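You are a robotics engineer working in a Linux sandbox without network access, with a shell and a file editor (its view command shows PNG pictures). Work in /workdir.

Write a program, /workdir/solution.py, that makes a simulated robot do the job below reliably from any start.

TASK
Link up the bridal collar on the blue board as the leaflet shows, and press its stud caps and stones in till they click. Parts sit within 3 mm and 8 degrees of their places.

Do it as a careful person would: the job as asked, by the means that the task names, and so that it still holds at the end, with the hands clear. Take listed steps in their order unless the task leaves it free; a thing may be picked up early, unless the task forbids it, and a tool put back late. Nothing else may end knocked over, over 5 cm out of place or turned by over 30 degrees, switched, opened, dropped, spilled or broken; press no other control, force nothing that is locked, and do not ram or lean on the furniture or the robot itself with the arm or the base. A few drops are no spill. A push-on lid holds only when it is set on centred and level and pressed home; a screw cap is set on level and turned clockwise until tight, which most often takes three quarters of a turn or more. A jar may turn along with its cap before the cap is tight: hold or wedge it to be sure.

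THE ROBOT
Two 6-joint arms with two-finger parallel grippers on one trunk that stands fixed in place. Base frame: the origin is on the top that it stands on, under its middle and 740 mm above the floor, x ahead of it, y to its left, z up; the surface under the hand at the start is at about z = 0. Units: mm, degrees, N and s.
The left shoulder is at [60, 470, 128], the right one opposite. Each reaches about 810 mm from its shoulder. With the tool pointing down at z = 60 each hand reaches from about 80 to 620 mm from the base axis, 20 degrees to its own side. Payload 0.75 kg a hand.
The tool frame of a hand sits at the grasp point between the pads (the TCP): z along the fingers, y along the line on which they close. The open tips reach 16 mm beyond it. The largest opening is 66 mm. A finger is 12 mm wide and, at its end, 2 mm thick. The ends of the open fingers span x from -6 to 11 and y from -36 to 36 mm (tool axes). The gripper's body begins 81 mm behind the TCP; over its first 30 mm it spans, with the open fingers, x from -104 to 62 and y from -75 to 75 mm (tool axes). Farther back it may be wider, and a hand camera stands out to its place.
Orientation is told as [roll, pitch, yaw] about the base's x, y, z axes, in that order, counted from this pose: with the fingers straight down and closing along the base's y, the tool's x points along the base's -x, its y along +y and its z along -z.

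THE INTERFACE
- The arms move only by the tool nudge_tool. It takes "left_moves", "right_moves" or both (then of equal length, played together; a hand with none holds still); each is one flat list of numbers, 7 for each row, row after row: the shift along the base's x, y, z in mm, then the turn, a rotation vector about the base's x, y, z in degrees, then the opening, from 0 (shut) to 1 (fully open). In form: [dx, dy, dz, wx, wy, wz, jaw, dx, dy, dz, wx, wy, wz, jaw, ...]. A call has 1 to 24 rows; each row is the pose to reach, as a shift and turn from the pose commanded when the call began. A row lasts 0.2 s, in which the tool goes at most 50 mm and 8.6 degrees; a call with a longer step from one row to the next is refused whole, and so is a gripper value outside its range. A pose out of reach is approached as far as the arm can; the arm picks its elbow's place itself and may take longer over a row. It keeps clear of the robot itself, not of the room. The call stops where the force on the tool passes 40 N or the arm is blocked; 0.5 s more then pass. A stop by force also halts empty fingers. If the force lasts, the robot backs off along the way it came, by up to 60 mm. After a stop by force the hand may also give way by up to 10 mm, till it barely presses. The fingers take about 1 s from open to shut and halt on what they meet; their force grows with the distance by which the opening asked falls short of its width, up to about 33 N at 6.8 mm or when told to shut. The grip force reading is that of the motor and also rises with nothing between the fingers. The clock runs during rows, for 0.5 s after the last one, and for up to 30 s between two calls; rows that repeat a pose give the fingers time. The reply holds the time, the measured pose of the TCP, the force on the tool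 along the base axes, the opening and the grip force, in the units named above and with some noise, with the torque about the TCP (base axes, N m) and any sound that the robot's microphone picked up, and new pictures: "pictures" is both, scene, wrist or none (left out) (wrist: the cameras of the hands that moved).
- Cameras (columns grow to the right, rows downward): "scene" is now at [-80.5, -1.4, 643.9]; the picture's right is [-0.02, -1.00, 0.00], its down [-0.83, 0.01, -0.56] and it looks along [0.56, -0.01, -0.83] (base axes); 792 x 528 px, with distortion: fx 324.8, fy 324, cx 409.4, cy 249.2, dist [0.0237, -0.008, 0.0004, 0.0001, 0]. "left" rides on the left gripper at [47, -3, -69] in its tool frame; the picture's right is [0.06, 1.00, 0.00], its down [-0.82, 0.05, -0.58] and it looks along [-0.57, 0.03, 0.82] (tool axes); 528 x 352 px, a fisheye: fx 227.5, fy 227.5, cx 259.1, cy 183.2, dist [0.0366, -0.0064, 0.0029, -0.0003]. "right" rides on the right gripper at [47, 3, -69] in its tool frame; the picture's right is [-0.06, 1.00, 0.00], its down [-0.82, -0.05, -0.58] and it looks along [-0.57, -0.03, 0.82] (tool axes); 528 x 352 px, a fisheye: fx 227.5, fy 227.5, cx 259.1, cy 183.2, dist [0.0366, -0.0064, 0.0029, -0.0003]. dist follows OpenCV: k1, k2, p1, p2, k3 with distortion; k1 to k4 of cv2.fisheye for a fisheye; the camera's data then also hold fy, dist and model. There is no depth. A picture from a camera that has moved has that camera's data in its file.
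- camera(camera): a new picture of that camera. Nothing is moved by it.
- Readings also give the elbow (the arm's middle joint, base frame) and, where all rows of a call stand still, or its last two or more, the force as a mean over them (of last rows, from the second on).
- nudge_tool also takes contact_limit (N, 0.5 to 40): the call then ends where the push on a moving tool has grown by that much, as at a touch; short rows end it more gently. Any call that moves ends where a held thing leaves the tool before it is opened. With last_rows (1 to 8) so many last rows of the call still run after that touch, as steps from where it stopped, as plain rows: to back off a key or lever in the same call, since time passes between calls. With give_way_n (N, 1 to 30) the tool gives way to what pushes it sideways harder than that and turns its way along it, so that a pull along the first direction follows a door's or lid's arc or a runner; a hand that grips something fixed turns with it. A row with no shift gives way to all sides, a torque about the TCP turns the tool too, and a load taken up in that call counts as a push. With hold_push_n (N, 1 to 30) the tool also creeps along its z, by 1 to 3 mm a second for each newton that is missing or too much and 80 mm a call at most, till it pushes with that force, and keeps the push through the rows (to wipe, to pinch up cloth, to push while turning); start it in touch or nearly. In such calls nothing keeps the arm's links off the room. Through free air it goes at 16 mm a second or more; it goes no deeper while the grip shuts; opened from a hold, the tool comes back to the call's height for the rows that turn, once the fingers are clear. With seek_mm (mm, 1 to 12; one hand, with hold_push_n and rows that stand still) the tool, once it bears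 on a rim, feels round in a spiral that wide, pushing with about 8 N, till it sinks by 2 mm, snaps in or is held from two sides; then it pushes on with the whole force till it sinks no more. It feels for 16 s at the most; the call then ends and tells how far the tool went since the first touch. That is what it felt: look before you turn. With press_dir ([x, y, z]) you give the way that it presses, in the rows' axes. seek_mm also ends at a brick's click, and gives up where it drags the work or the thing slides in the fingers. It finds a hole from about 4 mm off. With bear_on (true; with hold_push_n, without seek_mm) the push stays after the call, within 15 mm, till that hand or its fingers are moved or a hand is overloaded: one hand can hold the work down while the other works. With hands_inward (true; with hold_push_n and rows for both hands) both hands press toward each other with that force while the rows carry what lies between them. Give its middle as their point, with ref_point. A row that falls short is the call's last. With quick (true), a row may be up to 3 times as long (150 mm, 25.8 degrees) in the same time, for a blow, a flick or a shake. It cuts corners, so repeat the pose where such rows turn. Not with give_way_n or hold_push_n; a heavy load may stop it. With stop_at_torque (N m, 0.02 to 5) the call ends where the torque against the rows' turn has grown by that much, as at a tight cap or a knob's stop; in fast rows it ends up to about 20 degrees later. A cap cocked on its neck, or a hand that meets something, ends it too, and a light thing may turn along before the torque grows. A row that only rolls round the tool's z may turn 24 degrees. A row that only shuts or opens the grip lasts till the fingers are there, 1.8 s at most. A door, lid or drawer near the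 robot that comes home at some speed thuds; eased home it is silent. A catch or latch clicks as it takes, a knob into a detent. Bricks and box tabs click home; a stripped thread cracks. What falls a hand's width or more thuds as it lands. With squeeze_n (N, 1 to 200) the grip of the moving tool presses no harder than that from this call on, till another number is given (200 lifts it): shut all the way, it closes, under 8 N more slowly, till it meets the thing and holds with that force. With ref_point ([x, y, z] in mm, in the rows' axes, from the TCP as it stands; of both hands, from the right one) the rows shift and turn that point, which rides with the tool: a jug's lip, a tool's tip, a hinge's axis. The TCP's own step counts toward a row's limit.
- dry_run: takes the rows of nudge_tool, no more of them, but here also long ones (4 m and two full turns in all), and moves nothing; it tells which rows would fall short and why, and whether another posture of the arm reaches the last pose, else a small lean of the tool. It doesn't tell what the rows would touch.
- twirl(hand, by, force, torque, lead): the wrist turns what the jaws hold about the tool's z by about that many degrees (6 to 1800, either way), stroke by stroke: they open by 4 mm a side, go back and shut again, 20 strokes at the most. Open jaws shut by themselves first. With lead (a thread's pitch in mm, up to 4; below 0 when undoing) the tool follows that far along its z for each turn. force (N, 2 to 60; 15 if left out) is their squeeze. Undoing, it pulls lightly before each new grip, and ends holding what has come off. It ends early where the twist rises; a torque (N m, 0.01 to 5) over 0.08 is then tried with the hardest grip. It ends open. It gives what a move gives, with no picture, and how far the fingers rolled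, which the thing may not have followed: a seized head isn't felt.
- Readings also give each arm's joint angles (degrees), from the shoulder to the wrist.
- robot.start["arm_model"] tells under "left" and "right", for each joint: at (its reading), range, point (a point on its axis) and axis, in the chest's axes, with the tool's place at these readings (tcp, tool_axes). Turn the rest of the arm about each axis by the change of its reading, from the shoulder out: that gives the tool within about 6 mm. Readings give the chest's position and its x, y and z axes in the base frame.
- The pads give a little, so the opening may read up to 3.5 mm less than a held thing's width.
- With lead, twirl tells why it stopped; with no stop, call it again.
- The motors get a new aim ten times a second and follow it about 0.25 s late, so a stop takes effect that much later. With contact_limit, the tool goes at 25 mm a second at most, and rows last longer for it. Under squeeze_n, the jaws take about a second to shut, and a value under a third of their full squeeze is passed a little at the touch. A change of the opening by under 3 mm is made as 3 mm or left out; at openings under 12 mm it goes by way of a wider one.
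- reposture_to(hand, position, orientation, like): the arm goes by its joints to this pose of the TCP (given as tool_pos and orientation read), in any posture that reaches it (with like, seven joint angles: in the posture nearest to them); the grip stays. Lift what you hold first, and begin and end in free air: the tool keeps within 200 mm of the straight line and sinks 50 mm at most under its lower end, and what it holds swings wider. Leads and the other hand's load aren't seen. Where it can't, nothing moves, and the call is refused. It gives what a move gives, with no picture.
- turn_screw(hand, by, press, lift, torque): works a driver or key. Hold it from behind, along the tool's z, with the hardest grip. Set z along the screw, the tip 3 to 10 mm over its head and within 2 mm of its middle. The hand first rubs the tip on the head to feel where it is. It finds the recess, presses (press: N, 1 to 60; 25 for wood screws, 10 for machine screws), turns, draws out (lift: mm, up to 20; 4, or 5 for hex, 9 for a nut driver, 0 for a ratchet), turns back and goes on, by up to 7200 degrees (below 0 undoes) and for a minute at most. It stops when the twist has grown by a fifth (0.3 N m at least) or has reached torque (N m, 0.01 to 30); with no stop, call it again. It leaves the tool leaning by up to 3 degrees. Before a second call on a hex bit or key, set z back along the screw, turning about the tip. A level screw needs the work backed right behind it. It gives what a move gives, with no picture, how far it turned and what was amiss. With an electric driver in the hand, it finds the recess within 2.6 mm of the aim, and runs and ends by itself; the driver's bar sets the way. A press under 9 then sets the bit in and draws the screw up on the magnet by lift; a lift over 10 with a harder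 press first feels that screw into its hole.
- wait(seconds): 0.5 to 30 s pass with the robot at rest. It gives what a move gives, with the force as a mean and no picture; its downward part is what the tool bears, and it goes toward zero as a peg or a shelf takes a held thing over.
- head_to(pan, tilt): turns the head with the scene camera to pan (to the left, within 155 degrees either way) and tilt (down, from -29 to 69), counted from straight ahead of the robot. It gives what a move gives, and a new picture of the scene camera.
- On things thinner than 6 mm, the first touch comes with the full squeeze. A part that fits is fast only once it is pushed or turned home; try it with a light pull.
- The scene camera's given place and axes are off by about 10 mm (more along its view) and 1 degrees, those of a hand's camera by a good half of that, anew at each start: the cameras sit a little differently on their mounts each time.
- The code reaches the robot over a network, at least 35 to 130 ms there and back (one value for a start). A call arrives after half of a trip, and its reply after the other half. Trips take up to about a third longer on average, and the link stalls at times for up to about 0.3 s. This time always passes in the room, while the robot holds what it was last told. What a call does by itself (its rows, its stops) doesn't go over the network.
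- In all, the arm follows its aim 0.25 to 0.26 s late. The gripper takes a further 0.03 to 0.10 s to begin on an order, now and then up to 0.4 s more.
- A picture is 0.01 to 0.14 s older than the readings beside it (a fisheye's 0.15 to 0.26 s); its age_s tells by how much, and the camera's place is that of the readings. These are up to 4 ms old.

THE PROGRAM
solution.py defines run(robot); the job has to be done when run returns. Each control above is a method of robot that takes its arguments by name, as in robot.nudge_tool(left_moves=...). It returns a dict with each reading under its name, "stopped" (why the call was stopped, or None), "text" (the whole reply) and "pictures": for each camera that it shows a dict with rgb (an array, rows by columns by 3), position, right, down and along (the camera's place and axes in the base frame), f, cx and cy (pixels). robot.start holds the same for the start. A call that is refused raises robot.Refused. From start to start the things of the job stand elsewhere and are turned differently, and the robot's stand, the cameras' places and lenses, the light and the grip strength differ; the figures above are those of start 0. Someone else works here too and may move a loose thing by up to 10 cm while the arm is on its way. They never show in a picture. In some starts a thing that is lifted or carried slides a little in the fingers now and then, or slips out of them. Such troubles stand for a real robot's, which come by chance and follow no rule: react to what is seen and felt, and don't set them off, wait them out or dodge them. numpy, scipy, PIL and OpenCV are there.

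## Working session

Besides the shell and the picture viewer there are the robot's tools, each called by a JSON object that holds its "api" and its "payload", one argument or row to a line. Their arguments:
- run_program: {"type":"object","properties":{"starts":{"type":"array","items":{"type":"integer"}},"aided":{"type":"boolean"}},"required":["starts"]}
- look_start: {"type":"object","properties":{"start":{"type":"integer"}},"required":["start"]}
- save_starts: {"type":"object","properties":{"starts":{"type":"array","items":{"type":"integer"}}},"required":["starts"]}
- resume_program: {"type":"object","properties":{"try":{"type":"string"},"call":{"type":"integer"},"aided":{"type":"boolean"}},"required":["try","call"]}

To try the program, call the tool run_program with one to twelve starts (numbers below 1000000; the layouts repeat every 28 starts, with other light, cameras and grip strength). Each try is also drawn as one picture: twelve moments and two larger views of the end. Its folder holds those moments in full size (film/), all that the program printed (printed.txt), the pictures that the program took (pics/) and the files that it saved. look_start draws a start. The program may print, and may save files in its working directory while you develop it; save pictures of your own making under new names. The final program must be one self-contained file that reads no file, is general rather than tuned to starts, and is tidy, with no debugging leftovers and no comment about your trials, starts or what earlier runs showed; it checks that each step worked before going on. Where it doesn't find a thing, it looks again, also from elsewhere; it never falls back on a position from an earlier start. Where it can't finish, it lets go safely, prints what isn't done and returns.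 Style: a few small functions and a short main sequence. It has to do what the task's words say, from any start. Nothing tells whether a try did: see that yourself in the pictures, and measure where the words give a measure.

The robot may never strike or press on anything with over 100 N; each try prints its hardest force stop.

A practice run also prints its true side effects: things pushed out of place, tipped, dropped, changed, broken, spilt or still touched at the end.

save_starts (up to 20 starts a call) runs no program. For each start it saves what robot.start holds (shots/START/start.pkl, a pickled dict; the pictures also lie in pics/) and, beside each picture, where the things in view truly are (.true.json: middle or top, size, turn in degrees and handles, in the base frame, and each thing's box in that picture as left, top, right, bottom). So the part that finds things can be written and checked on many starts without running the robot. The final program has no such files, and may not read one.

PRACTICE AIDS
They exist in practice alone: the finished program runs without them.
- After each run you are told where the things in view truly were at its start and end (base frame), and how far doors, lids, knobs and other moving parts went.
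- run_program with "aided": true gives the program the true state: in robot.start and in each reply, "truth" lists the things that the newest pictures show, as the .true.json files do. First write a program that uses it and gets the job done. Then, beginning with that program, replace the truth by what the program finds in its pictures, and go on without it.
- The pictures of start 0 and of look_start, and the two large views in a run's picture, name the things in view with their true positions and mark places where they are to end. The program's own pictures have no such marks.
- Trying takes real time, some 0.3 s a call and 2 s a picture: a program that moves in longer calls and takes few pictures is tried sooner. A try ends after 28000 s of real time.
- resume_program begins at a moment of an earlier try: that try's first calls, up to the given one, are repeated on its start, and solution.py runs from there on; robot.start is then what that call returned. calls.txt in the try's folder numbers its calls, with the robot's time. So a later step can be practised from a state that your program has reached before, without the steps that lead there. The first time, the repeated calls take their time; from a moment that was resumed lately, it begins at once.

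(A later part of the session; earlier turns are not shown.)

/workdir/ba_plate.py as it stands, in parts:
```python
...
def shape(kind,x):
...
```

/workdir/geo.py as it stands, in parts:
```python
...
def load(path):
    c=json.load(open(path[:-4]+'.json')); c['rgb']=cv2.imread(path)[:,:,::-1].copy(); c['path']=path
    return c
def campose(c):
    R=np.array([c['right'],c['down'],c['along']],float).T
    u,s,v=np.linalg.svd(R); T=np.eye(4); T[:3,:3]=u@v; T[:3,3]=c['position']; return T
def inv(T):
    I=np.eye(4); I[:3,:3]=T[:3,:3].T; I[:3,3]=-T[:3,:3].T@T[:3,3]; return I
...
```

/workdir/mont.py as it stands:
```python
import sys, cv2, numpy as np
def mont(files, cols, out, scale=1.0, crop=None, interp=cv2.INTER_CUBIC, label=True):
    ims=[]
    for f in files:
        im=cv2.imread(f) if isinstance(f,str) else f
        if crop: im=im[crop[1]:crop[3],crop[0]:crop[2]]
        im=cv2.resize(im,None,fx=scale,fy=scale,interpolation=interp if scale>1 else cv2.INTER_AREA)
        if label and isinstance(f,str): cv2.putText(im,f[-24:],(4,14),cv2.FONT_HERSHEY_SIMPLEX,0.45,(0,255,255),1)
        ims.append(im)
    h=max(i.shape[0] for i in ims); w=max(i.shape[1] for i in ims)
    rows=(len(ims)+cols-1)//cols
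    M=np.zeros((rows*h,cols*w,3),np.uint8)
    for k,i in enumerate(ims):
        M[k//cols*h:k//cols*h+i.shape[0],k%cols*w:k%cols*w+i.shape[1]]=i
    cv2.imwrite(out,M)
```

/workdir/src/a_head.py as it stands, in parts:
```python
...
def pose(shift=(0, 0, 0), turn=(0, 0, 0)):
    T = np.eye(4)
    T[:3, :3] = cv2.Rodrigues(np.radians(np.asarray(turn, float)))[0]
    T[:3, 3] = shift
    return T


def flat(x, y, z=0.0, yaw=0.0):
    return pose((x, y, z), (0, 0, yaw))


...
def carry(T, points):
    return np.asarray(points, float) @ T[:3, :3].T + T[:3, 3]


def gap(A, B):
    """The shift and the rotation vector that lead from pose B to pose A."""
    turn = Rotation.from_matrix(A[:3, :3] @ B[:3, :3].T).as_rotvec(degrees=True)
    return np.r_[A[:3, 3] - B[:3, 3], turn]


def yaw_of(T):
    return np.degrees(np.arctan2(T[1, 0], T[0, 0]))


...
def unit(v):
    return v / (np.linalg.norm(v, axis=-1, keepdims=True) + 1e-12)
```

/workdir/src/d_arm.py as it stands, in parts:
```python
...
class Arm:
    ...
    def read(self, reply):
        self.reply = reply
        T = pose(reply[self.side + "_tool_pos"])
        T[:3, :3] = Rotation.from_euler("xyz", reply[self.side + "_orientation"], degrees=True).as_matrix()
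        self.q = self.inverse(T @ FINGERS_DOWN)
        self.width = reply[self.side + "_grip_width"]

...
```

View /workdir/v/a.png

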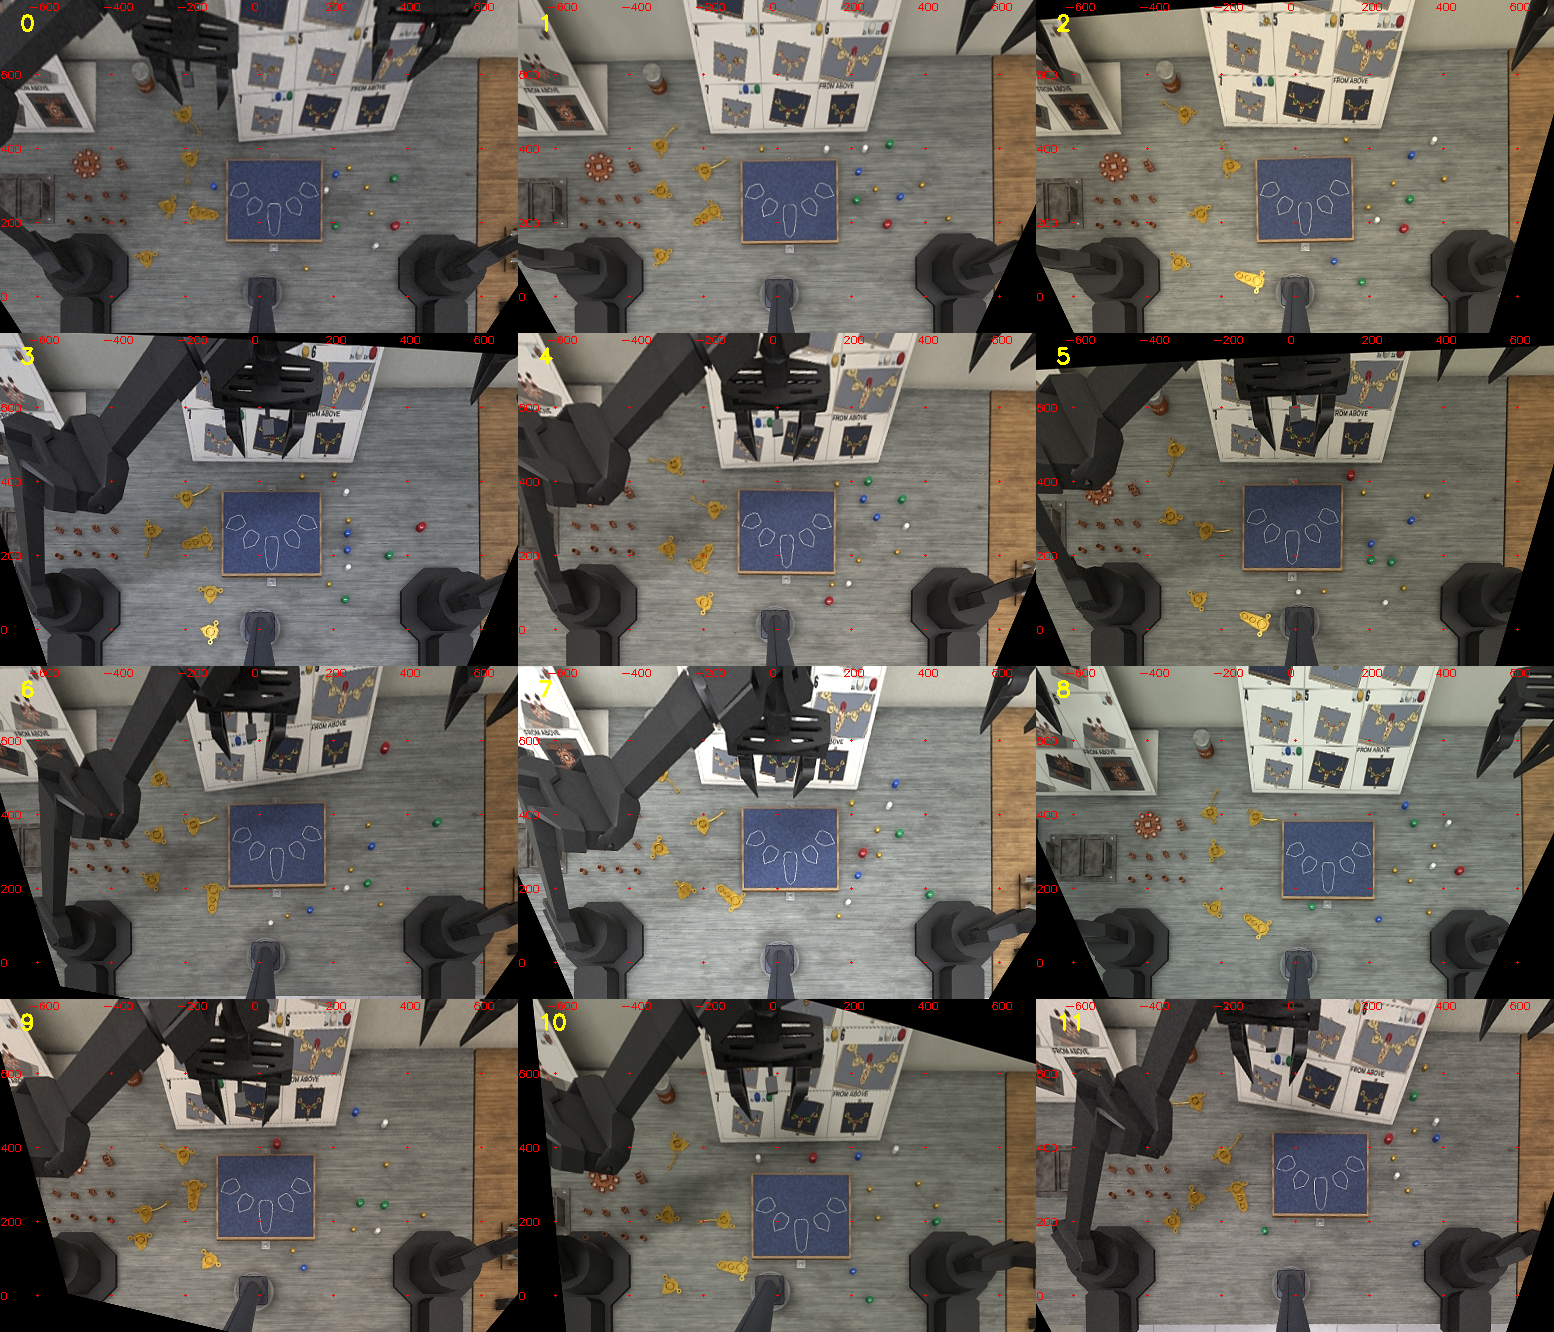

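```bash
cd /workdir && python - <<'E'
from geo import *
from mont import mont
import collections
S=collections.defaultdict(list); crops=collections.defaultdict(list)
for i in range(28):
    for cam in ('scene','left','right'):
        c=load(f'shots/{i}/pics/000_{cam}.png'); 
        for t in json.load(open(f'shots/{i}/pics/000_{cam}.true.json'))['things']:
            l,tp,r,b=t['box']; u,v=(l+r)//2,(tp+b)//2
            if cam=='scene' or (r-l>10 and tp>0):
                h=14 if 'plate' not in t['name'] else 30
                cr=c['rgb'][max(v-h,0):v+h,max(u-h,0):u+h]
                if cr.shape[:2]==(2*h,2*h) and cam=='scene': crops[t['name']].append(cv2.resize(cr[:,:,::-1],(56,56),interpolation=cv2.INTER_CUBIC))
ims=[]
for k in ('long pendant plate','left end plate','link plate','stud cap','red cabochon','white cabochon','green cabochon','blue cabochon'):
    L=crops[k]; n=56 if len(L)>40 else 28; L=L[::max(1,len(L)//n)][:n]; ims+=L+[np.zeros((56,56,3),np.uint8)]*(n-len(L))
mont(ims,28,'v/a.png')
E
```

```text
Traceback (most recent call last):
  File "<stdin>", line 9, in <module>
KeyError: 'box'
```

View /workdir/v/a.png

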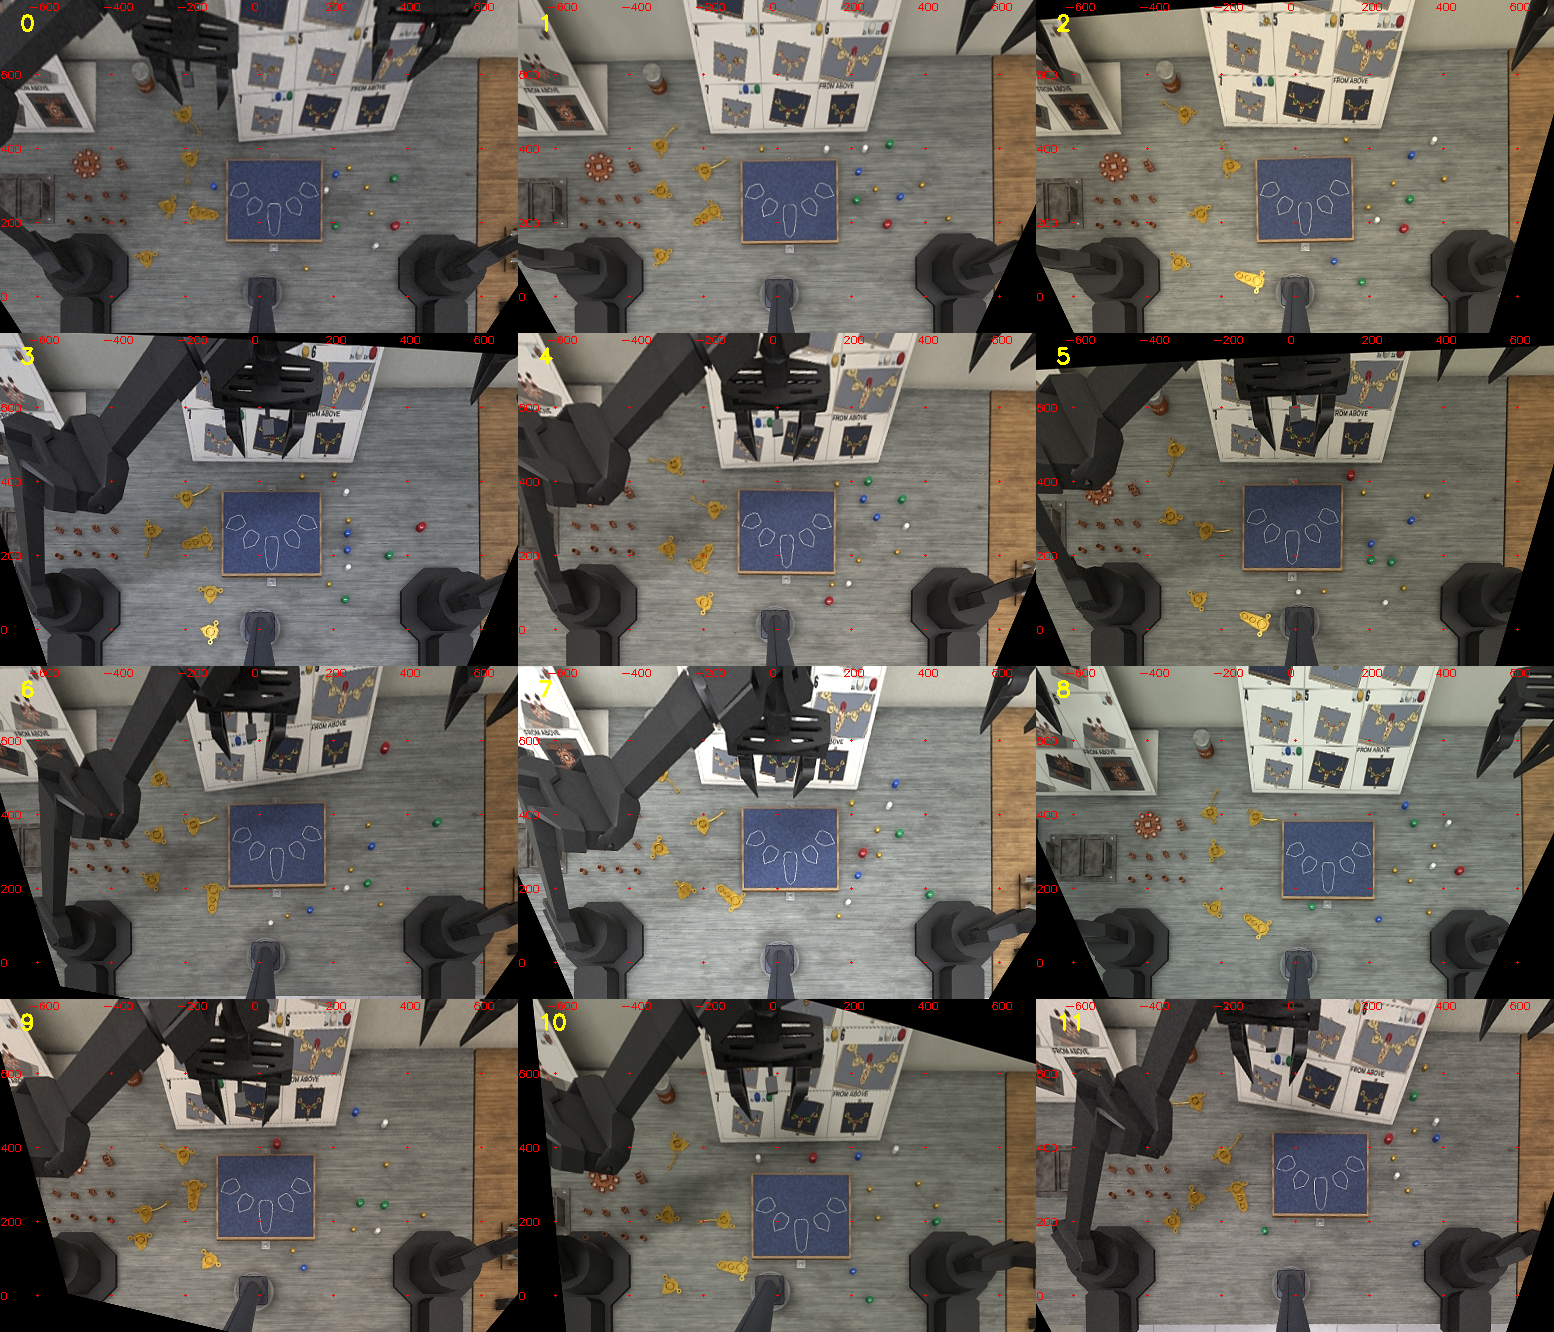

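```bash
cd /workdir && python - <<'E'
from geo import *
from mont import mont
import collections
crops=collections.defaultdict(list)
for i in range(28):
    for cam in ('scene',):
        c=load(f'shots/{i}/pics/000_{cam}.png'); 
        for t in json.load(open(f'shots/{i}/pics/000_{cam}.true.json'))['things']:
            if 'box' not in t: continue
            l,tp,r,b=t['box']; u,v=(l+r)//2,(tp+b)//2
            h=14 if 'plate' not in t['name'] else 30
            cr=c['rgb'][max(v-h,0):v+h,max(u-h,0):u+h]
            if cr.shape[:2]==(2*h,2*h): crops[t['name']].append(cv2.resize(cr[:,:,::-1],(56,56),interpolation=cv2.INTER_CUBIC))
ims=[]
for k in ('long pendant plate','left end plate','link plate','stud cap','red cabochon','white cabochon','green cabochon','blue cabochon'):
    L=crops[k]; n=56 if len(L)>40 else 28; L=L[::max(1,len(L)//n)][:n]; ims+=L+[np.zeros((56,56,3),np.uint8)]*(n-len(L))
mont(ims,28,'v/a.png')
E
```

```text
(no output)
```

View /workdir/v/a.png

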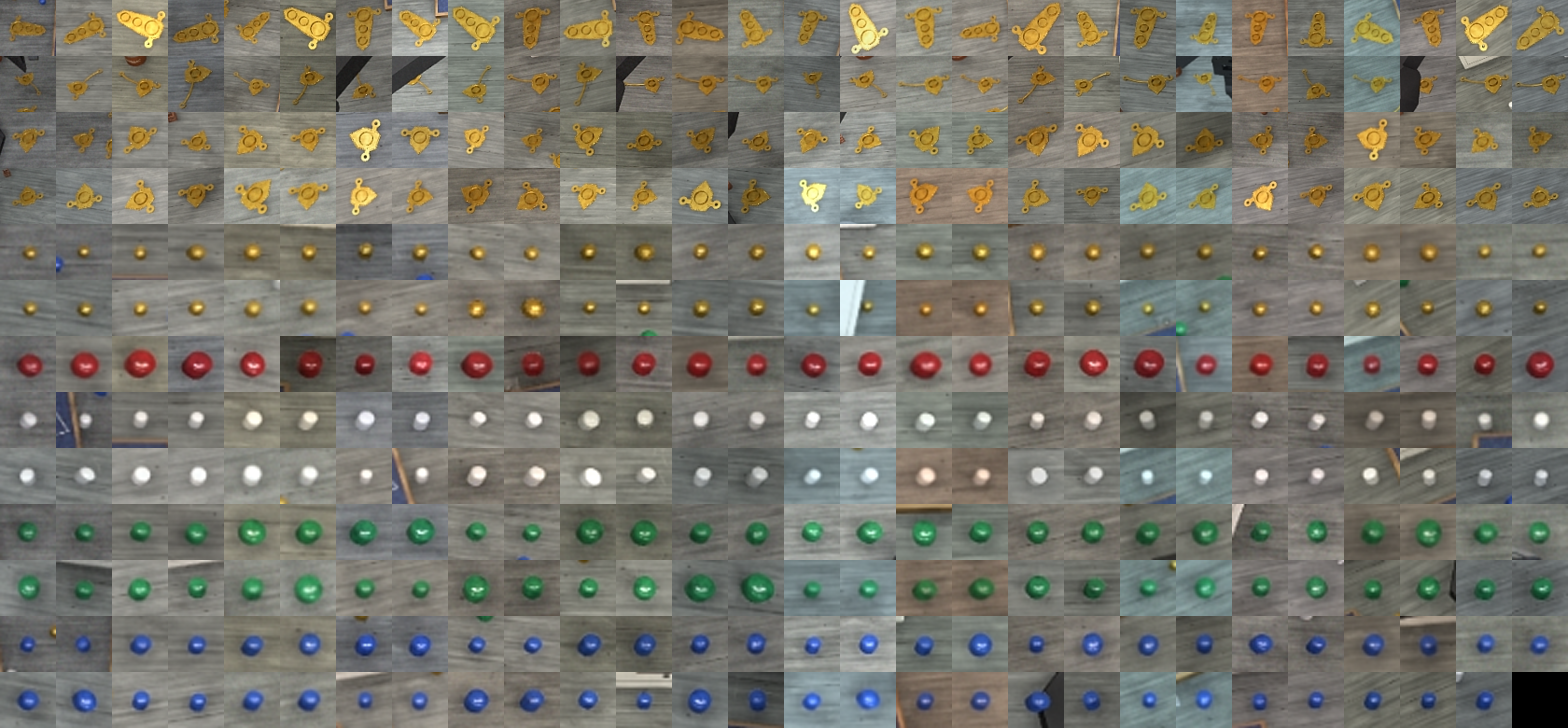

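```bash
cd /workdir && python - <<'E'
import pickle
d=pickle.load(open('shots/1/start.pkl','rb')); print(d['arm_model']['left']['range'],d['arm_model']['right']['range'])
print([k for k in d])
E
cat > src/b_parts.py <<'E'
# ---------------------------------------------------------------- the kit

FELT, FELT_HEIGHT = np.array([123.75, 104.13]), 17.5        # half sizes; the board's x is to the right
LUG, BEZEL_TOP, BEZEL_FLOOR, STUD_TOP, CAP_SEAT = 26.73, 7.5, 2.2, 11.0, 4.5
SHADES = {"gold": (0.5, 0.5, -1), "red": (1, -1, 0), "green": (-1, 1, 0), "blue": (-1, 0, 1),
          "white": (0.2, 0.2, 0.6), "dark": (-0.33, -0.33, -0.33)}


def along_sides(corners, step):
    """Points on the sides of a closed polygon, clear of its corners, each with its side's direction."""
    points, ways = [], []
    for a, b in zip(corners, np.roll(corners, -1, 0)):
        count = int(np.linalg.norm(b - a) / step)
        points += list(np.linspace(a, b, count + 1)[1:-1])
        ways += [unit(b - a)] * (count - 1)
    return np.array(points), np.array(ways)


class Drawing:
    """Lines that look the same from everywhere. As in all outlines, the inside is to the left of their way."""

    def __init__(self, shade, points, ways):
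        self.shade, self.points, self.ways = shade, points, ways

    def outline(self, eye):
        return self.points, self.ways


class Round:
    """A stone or a stud cap: a cylinder with a dome. Its origin is in the middle of its base."""

    def __init__(self, name, shade, radius, shoulder, height):
        self.name, self.shade, self.radius, self.height = name, shade, radius, height
        arc = np.linspace(0, np.pi / 2, 12)
        self.profile = np.r_[[(radius, 0)], np.c_[radius * np.cos(arc), shoulder + (height - shoulder) * np.sin(arc)]]
        self.grip = np.array([0, 0, shoulder - 4.0])        # where the fingertips go
        self.width = 2 * radius

    def outline(self, eye):
        sight = unit(eye - (0, 0, self.height / 2))
        across = unit(np.cross((1e-6, 0, 1), sight))
        angles = np.linspace(0, 2 * np.pi, 60, endpoint=False)[:, None]
        out = np.cos(angles) * across + np.sin(angles) * np.cross(sight, across)
        farthest = self.profile[(np.c_[np.hypot(*out.T[:2]), out[:, 2]] @ self.profile.T).argmax(1)]
        return np.c_[unit(out[:, :2]) * farthest[:, :1], farthest[:, 1]], np.cross(sight, out)


class Plate:
    """A gold plate. Its origin is under the middle of the line through its lugs, and its tip points along -y."""
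    shade, height = "gold", STUD_TOP

    def __init__(self, name, flank, bezel, width, studs=(), eyes=(), wire=0):
        self.name, self.width = name, width
        self.grip = np.array([0, bezel, 3.2])
        self.studs = np.array([(side * LUG, 0, STUD_TOP) for side in studs]).reshape(-1, 3)
        half = np.array([(11, 12), (17, 3)] + flank, float)
        self.corners = np.r_[half, (half * (-1, 1))[-2::-1]]
        self.stencil = self.draw(studs + eyes, eyes, wire)
        rims = [rim[:, 0] / 10 - 80 for rim in cv2.findContours(self.stencil, cv2.RETR_LIST, cv2.CHAIN_APPROX_NONE)[0]]
        self.rim = np.concatenate([rim[::18] for rim in rims])
        self.ways = np.concatenate([unit(np.roll(rim, 7, 0) - np.roll(rim, -7, 0))[::18] for rim in rims])
        self.top = np.where(abs(self.rim[:, 0]) > 17.5, 4.4 if eyes else 2.0, 2.0) + (self.rim[:, 0] * wire > 17.5)

    def draw(self, lugs, eyes, wire):
        """The plate's area at ten pixels to the mm, with its origin in the middle."""
        def at(*points):
            return np.round((np.array(points) + 80) * 10).astype(np.int32)
        stencil = np.zeros((1600, 1600), np.uint8)
        cv2.polylines(cv2.fillPoly(stencil, [at(*self.corners)], 1), [at(*self.corners)], True, 1, 4)
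        for side in lugs:
            cv2.line(stencil, *at((0, 0), (side * LUG, 0)), 1, 78)
            cv2.circle(stencil, *at((side * LUG, 0)), 66, 1, -1)
        for side in eyes:
            cv2.circle(stencil, *at((side * LUG, 0)), 24, 0, -1)
        if wire:
            bow = np.array([(16, -2.6), (26, -1.3), (36, 1.9), (46, 6.9), (57, 14.3), (61.19, 17.54)]) * (wire, 1)
            cv2.polylines(stencil, [at(*bow[:-1])], False, 1, 34)
            cv2.circle(stencil, *at(bow[-1]), 55, 1, -1)
            cv2.circle(stencil, *at(bow[-1]), 25, 0, -1)
        return stencil

    def outline(self, eye):
        facing = ((eye[:2] - self.rim) * self.ways[:, ::-1] * (1, -1)).sum(1) > 0
        return np.c_[self.rim, self.top - 0.7 * facing], np.c_[self.ways, 0 * self.top]


SHORT = [(17, -18), (0, -38)]
PENDANT = Plate("pendant plate", [(17, -22), (11, -64), (0, -74)], -33.0, 16.2, studs=(-1, 1))
LEFT_END = Plate("left end plate", SHORT, -7.9, 19.2, studs=(1,), wire=-1)
RIGHT_END = Plate("right end plate", SHORT, -7.9, 19.2, studs=(-1,), wire=1)
LINK = Plate("link plate", SHORT, -7.9, 22.2, eyes=(-1, 1))
CAP = Round("stud cap", "gold", 6.0, 7.0, 11.0)
WHITE = Round("white stone", "white", 6.5, 10.5, 14.0)
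RED = Round("red stone", "red", 11.0, 10.5, 16.0)
BLUE = Round("blue stone", "blue", 8.0, 10.5, 15.0)
GREEN = Round("green stone", "green", 9.5, 10.5, 16.0)

PLACES = {"pendant": (PENDANT, flat(0, -23.17)),
          "right end": (RIGHT_END, flat(82.78, 28.63, yaw=64.1)), "left end": (LEFT_END, flat(-82.78, 28.63, yaw=-64.1)),
          "right link": (LINK, flat(48.83, -9.06, yaw=31.98)), "left link": (LINK, flat(-48.83, -9.06, yaw=-31.98))}
FELT_EDGE = Drawing("blue", *along_sides(np.array([(1, 1, 0), (-1, 1, 0), (-1, -1, 0), (1, -1, 0)]) * np.r_[FELT, 0], 6))
MARKS = Drawing("line", *np.concatenate([along_sides(carry(place, np.insert(plate.corners, 2, 0, 1)), 2.5)
                                         for plate, place in PLACES.values()], 1))

TIPS = np.array([2.7, 0, 16.6])                             # the middle of the fingertips in the tool frame
FINGER_EDGES = (((8.34, 3.01, 14.33), (16.98, 22.4, -29.69), 20), ((2.0, -0.02, 16.59), (6.32, 0.06, 16.74), 5),
                ((-25.13, 6.46, -46.55), (-3.27, 0.37, 12.91), 30))
FINGER_HULL = np.array([(-2, 0, 16.6), (7.6, 0, 16.7), (7.9, 2, 16.7), (17, 22.4, -29.7), (23, 40, -42), (0, 60, -60),
                        (-30, 8, -60)])


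def finger_edges(opening):
    points = np.concatenate([np.linspace(*edge) for edge in FINGER_EDGES]) + (0, opening / 2, 0)
    ways = np.concatenate([[unit(np.subtract(a, b))] * count for a, b, count in FINGER_EDGES])
    return Drawing("dark", np.r_[points, points * (1, -1, 1)], np.r_[ways, ways * (-1, 1, -1)])


E
cat > src/c_sight.py <<'E'
# ---------------------------------------------------------------- pictures

class View:
    """A picture taken from pose T, scaled so that the grey table reads about 1 in each colour."""

    def __init__(self, picture, T, grey=(100, 100, 100)):
        self.lens, self.T = picture, T
        self.rgb = picture["rgb"].astype(np.float32) / np.float32(grey)
        self.hidden = np.zeros(self.rgb.shape[:2], np.uint8)
        if picture["model"] == "fisheye":
            self.hidden = 1 - cv2.circle(self.hidden, (round(picture["cx"]), round(picture["cy"])), 255, 1, -1)

    def pixels(self, points):
        x, y, z = np.moveaxis(carry(inv(self.T), points), -1, 0)
        k, r = self.lens["dist"], np.hypot(x, y) + 1e-9
        if self.lens["model"] == "fisheye":
            angle = np.arctan2(r, z)
            scale = angle * np.polyval([*k[::-1], 1], angle ** 2) / r
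        else:
            slope = np.minimum(r / np.maximum(z, 1e-3), 2)
            scale = slope * np.polyval([k[1], k[0], 1], slope ** 2) / r
        return np.stack([self.lens["f"] * scale * x + self.lens["cx"], self.lens["fy"] * scale * y + self.lens["cy"]], -1)

    def hide(self, points, margin=2):
        hull = cv2.convexHull(self.pixels(points).round().astype(np.int32))
        cv2.polylines(cv2.fillPoly(self.hidden, [hull], 1), [hull], True, 1, 2 * margin)

    def colours(self, pixels):
        """The colours at an array of pixel positions; NaN where nothing is seen."""
        shown = np.where(self.hidden[..., None], np.float32(np.nan), self.rgb)
        return cv2.remap(shown, pixels.astype(np.float32), None, cv2.INTER_LINEAR, borderValue=(np.nan,) * 3)

    def from_above(self, middle, half, step=1.0):
        """A level map round a point, with y down its rows: its points and their colours."""
        x, y = np.meshgrid(*[np.arange(-size, size + 0.01, step) for size in np.broadcast_to(half, 2)])
        points = np.dstack([x, y, 0 * x]) + middle
        return points, self.colours(self.pixels(points))


def find_edges(view, shade, pixels, normals, reach):
    """How far along each normal the shade falls off (or a thin white line lies), and how sharply."""
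    steps = np.arange(-reach - 4, reach + 4.1, 0.5)
    colours = view.colours(pixels[:, None] + normals[:, None] * steps[:, None])
    if shade == "line":
        level = colours[..., ::2].min(-1)
        sharp = (level - (np.roll(level, 5, 1) + np.roll(level, -5, 1)) / 2) / 2
        sharp = ndimage.gaussian_filter1d(sharp, 1.0, radius=2)
    else:
        sharp = -2 * ndimage.gaussian_filter1d(colours @ SHADES[shade], 1.5, order=1, radius=4)
    if shade == "dark":
        sharp *= np.roll(colours.mean(-1), 5, 1) < 0.6
    best = np.nan_to_num(sharp * (1 - 0.4 * (steps / reach) ** 2))[:, 8:-8].argmax(1) + 8
    before, peak, after = np.take_along_axis(sharp, best[:, None] + (-1, 0, 1), 1).T
    offsets = steps[best] + 0.25 * (before - after) / np.minimum(before - 2 * peak + after, -1e-6)
    strength = np.where(abs(offsets - steps[best]) < 0.75, peak, 0)
    return np.nan_to_num(offsets), np.where(np.isnan(sharp[:, len(steps) // 2]), np.nan, strength)


def match(view, shape, T, reach):
    """Pair a shape's outline at pose T with the edges near it; also the share of its visible part that has one."""
    points, ways = shape.outline(carry(inv(T), view.T[:3, 3]))
    pixels = view.pixels(carry(T, points))
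    normals = unit(view.pixels(carry(T, points + 0.1 * ways)) - pixels)[:, ::-1] * (-1, 1)
    offsets, strength = find_edges(view, shape.shade, pixels, normals, reach)
    found = strength > 0.035
    seen = np.isfinite(strength).sum()
    share = (found & (abs(offsets) < 1)).sum() / max(seen, len(points) / 4)
    return view, points[found], (pixels + normals * offsets[:, None])[found], normals[found], share


def fit(views, shape, start, spread, reaches=(6, 3, 2, 2)):
    """The pose near start (spread: its doubt, in its own axes) that lays a shape on the edges in the views."""
    def misses(x, pairs):
        T = start @ pose(*(x * spread).reshape(2, 3))
        return np.concatenate([((view.pixels(carry(T, points)) - pixels) * normals).sum(1)
                               for view, points, pixels, normals, _ in pairs])
    x = np.zeros(6)
    for reach in reaches:
        pairs = [match(view, shape, start @ pose(*(x * spread).reshape(2, 3)), reach) for view in views]
        for noise in np.array([0.6, 0.4, 0.25, 0.2]) * reach:
            miss = misses(x, pairs)
            J = np.transpose([(misses(x + 1e-3 * d, pairs) - miss) / 1e-3 for d in np.eye(6)])
            weight = 0.25 / (noise ** 2 + miss ** 2)
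            x -= np.linalg.solve(J.T * weight @ J + np.eye(6), J.T * weight @ miss + x)
    T = start @ pose(*(x * spread).reshape(2, 3))
    return T, min(match(view, shape, T, 2)[-1] for view in views)


def likeness(colours, shade):
    """How strongly each colour has a shade and no other."""
    r, g, b = np.moveaxis(np.nan_to_num(colours), -1, 0)
    return {"gold": np.minimum(np.minimum(g - b, 2 * (r - b)), 3 * (g - b) - 1.5 * (r - g)),
            "red": np.minimum(r - g, r - g - 3 * (g - b)), "green": g - np.maximum(r, b), "blue": b - np.maximum(r, g),
            "white": np.minimum(np.minimum(r, g), b)}[shade]


def peaks(score, apart, count=6):
    tops = np.argwhere((score == ndimage.maximum_filter(score, apart)) & (score > 0))
    return [tuple(top) for top in tops[np.argsort(-score[tuple(tops.T)])][:count]]


def spot_round(view, part, middle, half):
    """Likely poses of a stone or cap on the level through middle, each after its score."""
    points, colours = view.from_above(np.add(middle, (0, 0, 0.7 * part.height)), half, 1.5)
    level = cv2.GaussianBlur(likeness(colours, part.shade), (0, 0), part.radius / 4)
    size = round((part.radius + 11) / 1.5)
    ring = cv2.circle(np.zeros((2 * size + 1,) * 2, np.uint8), (size, size), size, 1)
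    score = level - cv2.dilate(level, ring)
    return [(score[top], flat(*points[top][:2], middle[2])) for top in peaks(score, 13)]


def spot_plate(view, part, middle, half, step=2.0):
    """Likely poses of a plate on the level through middle, each after its score."""
    points, colours = view.from_above(np.add(middle, (0, 0, 2)), half, step)
    level = np.clip(likeness(colours, "gold") / 0.35, 0, 1)
    size = 2 * round(80 / step) + 1
    inside = cv2.resize(part.stencil.astype(np.float32), (size, size), interpolation=cv2.INTER_AREA)
    near = cv2.dilate(inside, np.ones((2 * round(10 / step) + 1,) * 2))
    mask = (2 * inside - near) / inside.sum()
    yaws = np.arange(0, 360, 6)
    scores = np.array([cv2.filter2D(level, -1, ndimage.rotate(mask, -yaw, reshape=False, order=1),
                                    borderType=cv2.BORDER_CONSTANT) for yaw in yaws])
    score = scores.max(0)
    return [(score[top], flat(*points[top][:2], middle[2], yaws[scores[(...,) + top].argmax()]))
            for top in peaks(score, round(50 / step))]


def spot_board(view):
    """The pose of the felt in a picture of the whole table."""
    points, colours = view.from_above((260, 0, FELT_HEIGHT), (260, 400), 2.0)
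    blue = (likeness(colours, "blue") > 0.1 * np.nan_to_num(colours[..., 2])).astype(np.float32)
    inside = cv2.blur(blue, tuple(FELT[::-1].astype(int)))
    start = flat(*points[np.unravel_index(inside.argmax(), inside.shape)], -90)
    return fit([view], FELT_EDGE, start, (20, 20, 0, 0, 0, 10), (12, 6, 3, 3))


def spot_leaflets(view, board):
    """Points on the leaflets that lean at the back of the table, found from the bright edges at their feet."""
    points, colours = view.from_above((540, 0, 0), (200, 620), 4.0)
    level = ndimage.median_filter(likeness(colours, "white"), (15, 1))
    rise = (level[:, 3:] > 1.2 * level[:, :-3]) & (level[:, :-3] > 0.55) & (level[:, 3:] > 1.1)
    rise &= (abs(carry(inv(board), points[:, 3:])[..., :2]) > FELT + 35).any(-1)
    feet = points[rise.any(1), rise.argmax(1)[rise.any(1)] + 1]
    return np.concatenate([feet + (0.45 * height, 0, height) for height in range(0, 270, 15)])


E
cat > t_scene.py <<'E'
import geo, json, time, sys
for f in 'a_head b_parts c_sight'.split(): exec(open(f'src/{f}.py').read())
from mont import mont
np.set_printoptions(precision=2,suppress=True,linewidth=200)
N={'long pendant plate':PENDANT,'left end plate':LEFT_END,'right end plate':RIGHT_END,'link plate':LINK,'stud cap':CAP,'red cabochon':RED,'white cabochon':WHITE,'green cabochon':GREEN,'blue cabochon':BLUE}
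OFF={PENDANT:(0.5,32.5),LINK:(-.5,13),RIGHT_END:(-16,8),LEFT_END:(16,8)}
ims=[]
for i in range(int(sys.argv[1]),int(sys.argv[2])):
    c=geo.load(f'shots/{i}/pics/000_scene.png'); T=geo.campose(c)
    v=View(c,T,1); grey=np.nanmedian(v.from_above((300,-330,0),(150,120),4)[1],(0,1)); v=View(c,T,grey)
    B,sh=spot_board(v); tr=json.load(open(f'shots/{i}/pics/000_scene.true.json'))['things']
    out=[]
    for n,p in N.items():
        true=[flat(*t['centre'][:2],0,t['yaw'])@flat(*OFF.get(p,(0,0))) for t in tr if t['name']==n]
        C=(spot_plate if isinstance(p,Plate) else spot_round)(v,p,(290,0,0),(340,560))
        hit=[any(np.linalg.norm(gap(S,t)[:2])<35 and (isinstance(p,Round) or abs(gap(S,t)[5])<20) for t in true) for s,S in C]
        ok=all(hit[:len(true)])
        out.append(n[:2]+('' if ok else '!!')+' %.2f/%.2f'%(min([s for (s,S),h in zip(C,hit) if h]+[9]),max([s for (s,S),h in zip(C,hit) if not h]+[0])))
    print(i,B[:2,3].round(),round(yaw_of(B),1),round(sh,2),' '.join(out))
    L=spot_leaflets(v,B); im=c['rgb'].copy()
    for u in v.pixels(L[L[:,2]%90==0]): cv2.circle(im,tuple(u.round().astype(int)),1,(255,0,0),-1)
    ims.append(im[:,:,::-1])
mont(ims[:12],3,'v/a.png',0.65)
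E
python t_scene.py 0 28
```

```text
[[-175.0, 175.0], [-104.0, 70.0], [0.0, 0.0], [2.0, 178.0], [-175.0, 175.0], [-105.0, 126.0], [-175.0, 175.0]] [[-175.0, 175.0], [-104.0, 70.0], [0.0, 0.0], [2.0, 178.0], [-175.0, 175.0], [-105.0, 126.0], [-175.0, 175.0]]
['stopped', 'text', 't', 'left_tool_pos', 'left_orientation', 'left_contact_force', 'left_wrist_torque', 'left_grip_width', 'left_finger_force', 'left_joint angles', 'left_elbow', 'right_tool_pos', 'right_orientation', 'right_contact_force', 'right_wrist_torque', 'right_grip_width', 'right_finger_force', 'right_joint angles', 'right_elbow', 'chest position', 'chest axes', 'head pan, tilt', 'pictures', 'arm_model']
0 [252. -39.] -90.1 0.66 lo 0.81/0.60 le!! 0.58/0.67 ri!! 0.60/0.67 li 0.73/0.66 st 0.57/0.23 re 0.75/0.13 wh 0.91/0.55 gr 0.29/0.23 bl 0.64/0.44
1 [249. -32.] -89.3 1.0 lo 0.81/0.59 le!! 0.61/0.66 ri!! 0.62/0.65 li 0.74/0.69 st 0.51/0.22 re 0.75/0.12 wh 0.90/0.58 gr 0.29/0.28 bl 0.66/0.47
2 [254. -24.] -88.7 0.95 lo 0.84/0.60 le!! 0.60/0.68 ri!! 0.66/0.68 li 0.75/0.71 st 0.55/0.35 re 0.71/0.16 wh 0.83/0.64 gr!! 0.30/0.30 bl 0.64/0.49
3 [250. -31.] -89.9 0.31 lo 0.78/0.57 le 0.66/0.65 ri!! 0.64/0.65 li 0.75/0.71 st 0.53/0.25 re 0.74/0.13 wh 0.84/0.39 gr 0.29/0.16 bl 0.61/0.12
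4 [256. -24.] -90.5 1.0 lo 0.78/0.58 le!! 0.58/0.63 ri!! 0.52/0.63 li 0.69/0.64 st 0.36/0.33 re 0.71/0.03 wh 0.79/0.46 gr 0.26/0.21 bl 0.63/0.42
5 [264.   7.] -90.1 0.38 lo 0.81/0.58 le!! 0.59/0.65 ri!! 0.60/0.66 li 0.71/0.67 st 0.58/0.16 re 0.61/0.14 wh 0.98/0.38 gr 0.29/0.16 bl 0.72/0.11
6 [308. -46.] -89.2 0.99 lo 0.81/0.60 le 0.67/0.65 ri!! 0.63/0.65 li 0.76/0.70 st 0.52/0.18 re 0.58/0.14 wh 0.84/0.20 gr 0.27/0.11 bl 0.68/0.44
7 [298. -34.] -89.9 0.99 lo 0.80/0.60 le!! 9.00/0.63 ri!! 0.61/0.63 li 0.73/0.68 st 0.49/0.31 re 0.69/0.07 wh!! 0.54/0.74 gr 0.25/0.09 bl 0.53/0.08
8 [276. -93.] -90.4 0.49 lo 0.86/0.60 le!! 9.00/0.71 ri!! 9.00/0.69 li!! 0.80/0.79 st!! 0.64/0.61 re 0.72/0.13 wh!! 0.83/0.85 gr!! 0.34/0.31 bl!! 0.72/0.62
9 [257. -17.] -89.9 0.73 lo 0.81/0.58 le!! 0.65/0.67 ri!! 0.61/0.67 li 0.75/0.72 st 0.55/0.24 re 0.55/0.16 wh!! 0.84/1.06 gr 0.30/0.23 bl 0.62/0.12
10 [206. -62.] -89.9 0.62 lo 0.79/0.58 le!! 0.63/0.65 ri 0.64/0.64 li 0.71/0.69 st 0.46/0.17 re 0.60/0.55 wh 0.80/0.78 gr 0.26/0.24 bl 0.66/0.47
11 [317. -65.] -90.4 0.74 lo 0.81/0.59 le!! 0.54/0.61 ri!! 0.60/0.63 li 0.71/0.67 st 0.47/0.36 re 0.67/0.15 wh 0.94/0.46 gr 0.22/0.20 bl 0.58/0.44
12 [292. -79.] -89.7 1.0 lo 0.82/0.59 le!! 0.60/0.65 ri!! 0.58/0.65 li 0.73/0.67 st 0.53/0.18 re 0.73/0.15 wh 0.83/0.73 gr 0.30/0.20 bl 0.59/0.38
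13 [253. -27.] -90.2 0.5 lo 0.83/0.60 le 0.66/0.64 ri!! 0.63/0.67 li 0.74/0.73 st 0.50/0.21 re 0.72/0.13 wh 0.78/0.55 gr 0.29/0.24 bl 0.64/0.41
14 [260.  14.] -90.8 1.0 lo 0.82/0.60 le!! 0.60/0.67 ri!! 0.62/0.66 li 0.72/0.69 st 0.54/0.28 re 0.72/0.29 wh 0.83/0.55 gr 0.28/0.24 bl 0.67/0.41
15 [252. -31.] -89.6 1.0 lo 0.84/0.60 le!! 0.60/0.67 ri!! 0.63/0.67 li 0.74/0.69 st 0.43/0.37 re 0.67/0.10 wh!! 0.65/0.72 gr 0.26/0.26 bl 0.56/0.46
16 [303. -84.] -90.3 0.5 lo 0.80/0.59 le!! 0.59/0.65 ri!! 0.66/0.66 li 0.74/0.69 st 0.47/0.14 re 0.65/0.15 wh 0.69/0.61 gr 0.29/0.28 bl 0.58/0.46
17 [285. -34.] -90.5 0.49 lo 0.84/0.60 le!! 0.63/0.69 ri!! 0.63/0.68 li 0.78/0.70 st 0.43/0.40 re 0.70/0.14 wh 0.75/0.54 gr!! 0.28/0.26 bl 0.58/0.45
18 [ 312. -102.] -90.6 0.4 lo 0.84/0.59 le!! 0.61/0.62 ri 0.63/0.62 li 0.73/0.69 st 0.62/0.14 re 0.59/0.15 wh!! 0.91/1.01 gr 0.29/0.14 bl 0.60/0.12
19 [252. -37.] -90.9 0.34 lo 0.82/0.60 le!! 0.58/0.67 ri!! 0.62/0.67 li 0.74/0.69 st 0.43/0.23 re 0.73/0.11 wh 0.73/0.61 gr 0.29/0.17 bl 0.60/0.39
20 [247.   9.] -90.9 1.0 lo 0.84/0.60 le!! 0.63/0.69 ri!! 0.64/0.69 li 0.74/0.70 st 0.63/0.31 re 0.77/0.12 wh 0.90/0.62 gr!! 0.30/0.31 bl 0.60/0.53
21 [285. -72.] -90.3 0.96 lo 0.76/0.56 le!! 0.52/0.61 ri!! 0.52/0.60 li 0.70/0.62 st!! 0.37/0.43 re 0.66/0.15 wh 0.61/0.25 gr 0.24/0.10 bl 0.60/0.09
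22 [305. -72.] -90.5 0.51 lo 0.69/0.54 le!! 0.49/0.56 ri!! 0.57/0.57 li 0.64/0.62 st 0.48/0.15 re 0.66/0.17 wh 0.82/0.61 gr!! 0.24/0.30 bl 0.65/0.45
23 [260. -38.] -90.2 1.0 lo 0.83/0.60 le!! 0.61/0.67 ri 0.74/0.67 li!! 0.73/0.76 st 0.49/0.21 re 0.63/0.16 wh 0.64/0.57 gr!! 0.21/0.27 bl 0.58/0.45
24 [ 264. -127.] -89.3 0.77 lo 0.82/0.59 le!! 0.61/0.67 ri!! 0.61/0.69 li 0.76/0.69 st 0.44/0.17 re 0.59/0.14 wh 0.76/0.67 gr 0.29/0.25 bl 0.61/0.45
25 [250.   4.] -90.6 0.73 lo 0.82/0.59 le!! 0.63/0.66 ri!! 0.59/0.66 li 0.73/0.68 st 0.56/0.25 re 0.73/0.13 wh 0.95/0.42 gr 0.29/0.19 bl 0.63/0.48
26 [ 284. -173.] -90.3 0.84 lo 0.74/0.53 le!! 0.45/0.49 ri 0.52/0.48 li 0.62/0.58 st 0.53/0.24 re 0.74/0.14 wh 1.00/0.77 gr!! 0.30/0.33 bl 0.59/0.56
27 [ 304. -194.] -90.1 0.7 lo 0.70/0.51 le!! 0.40/0.42 ri!! 0.42/0.43 li 0.57/0.54 st!! 0.66/0.23 re 0.93/0.20 wh 0.90/0.74 gr!! 0.28/0.31 bl!! 0.58/0.52
```

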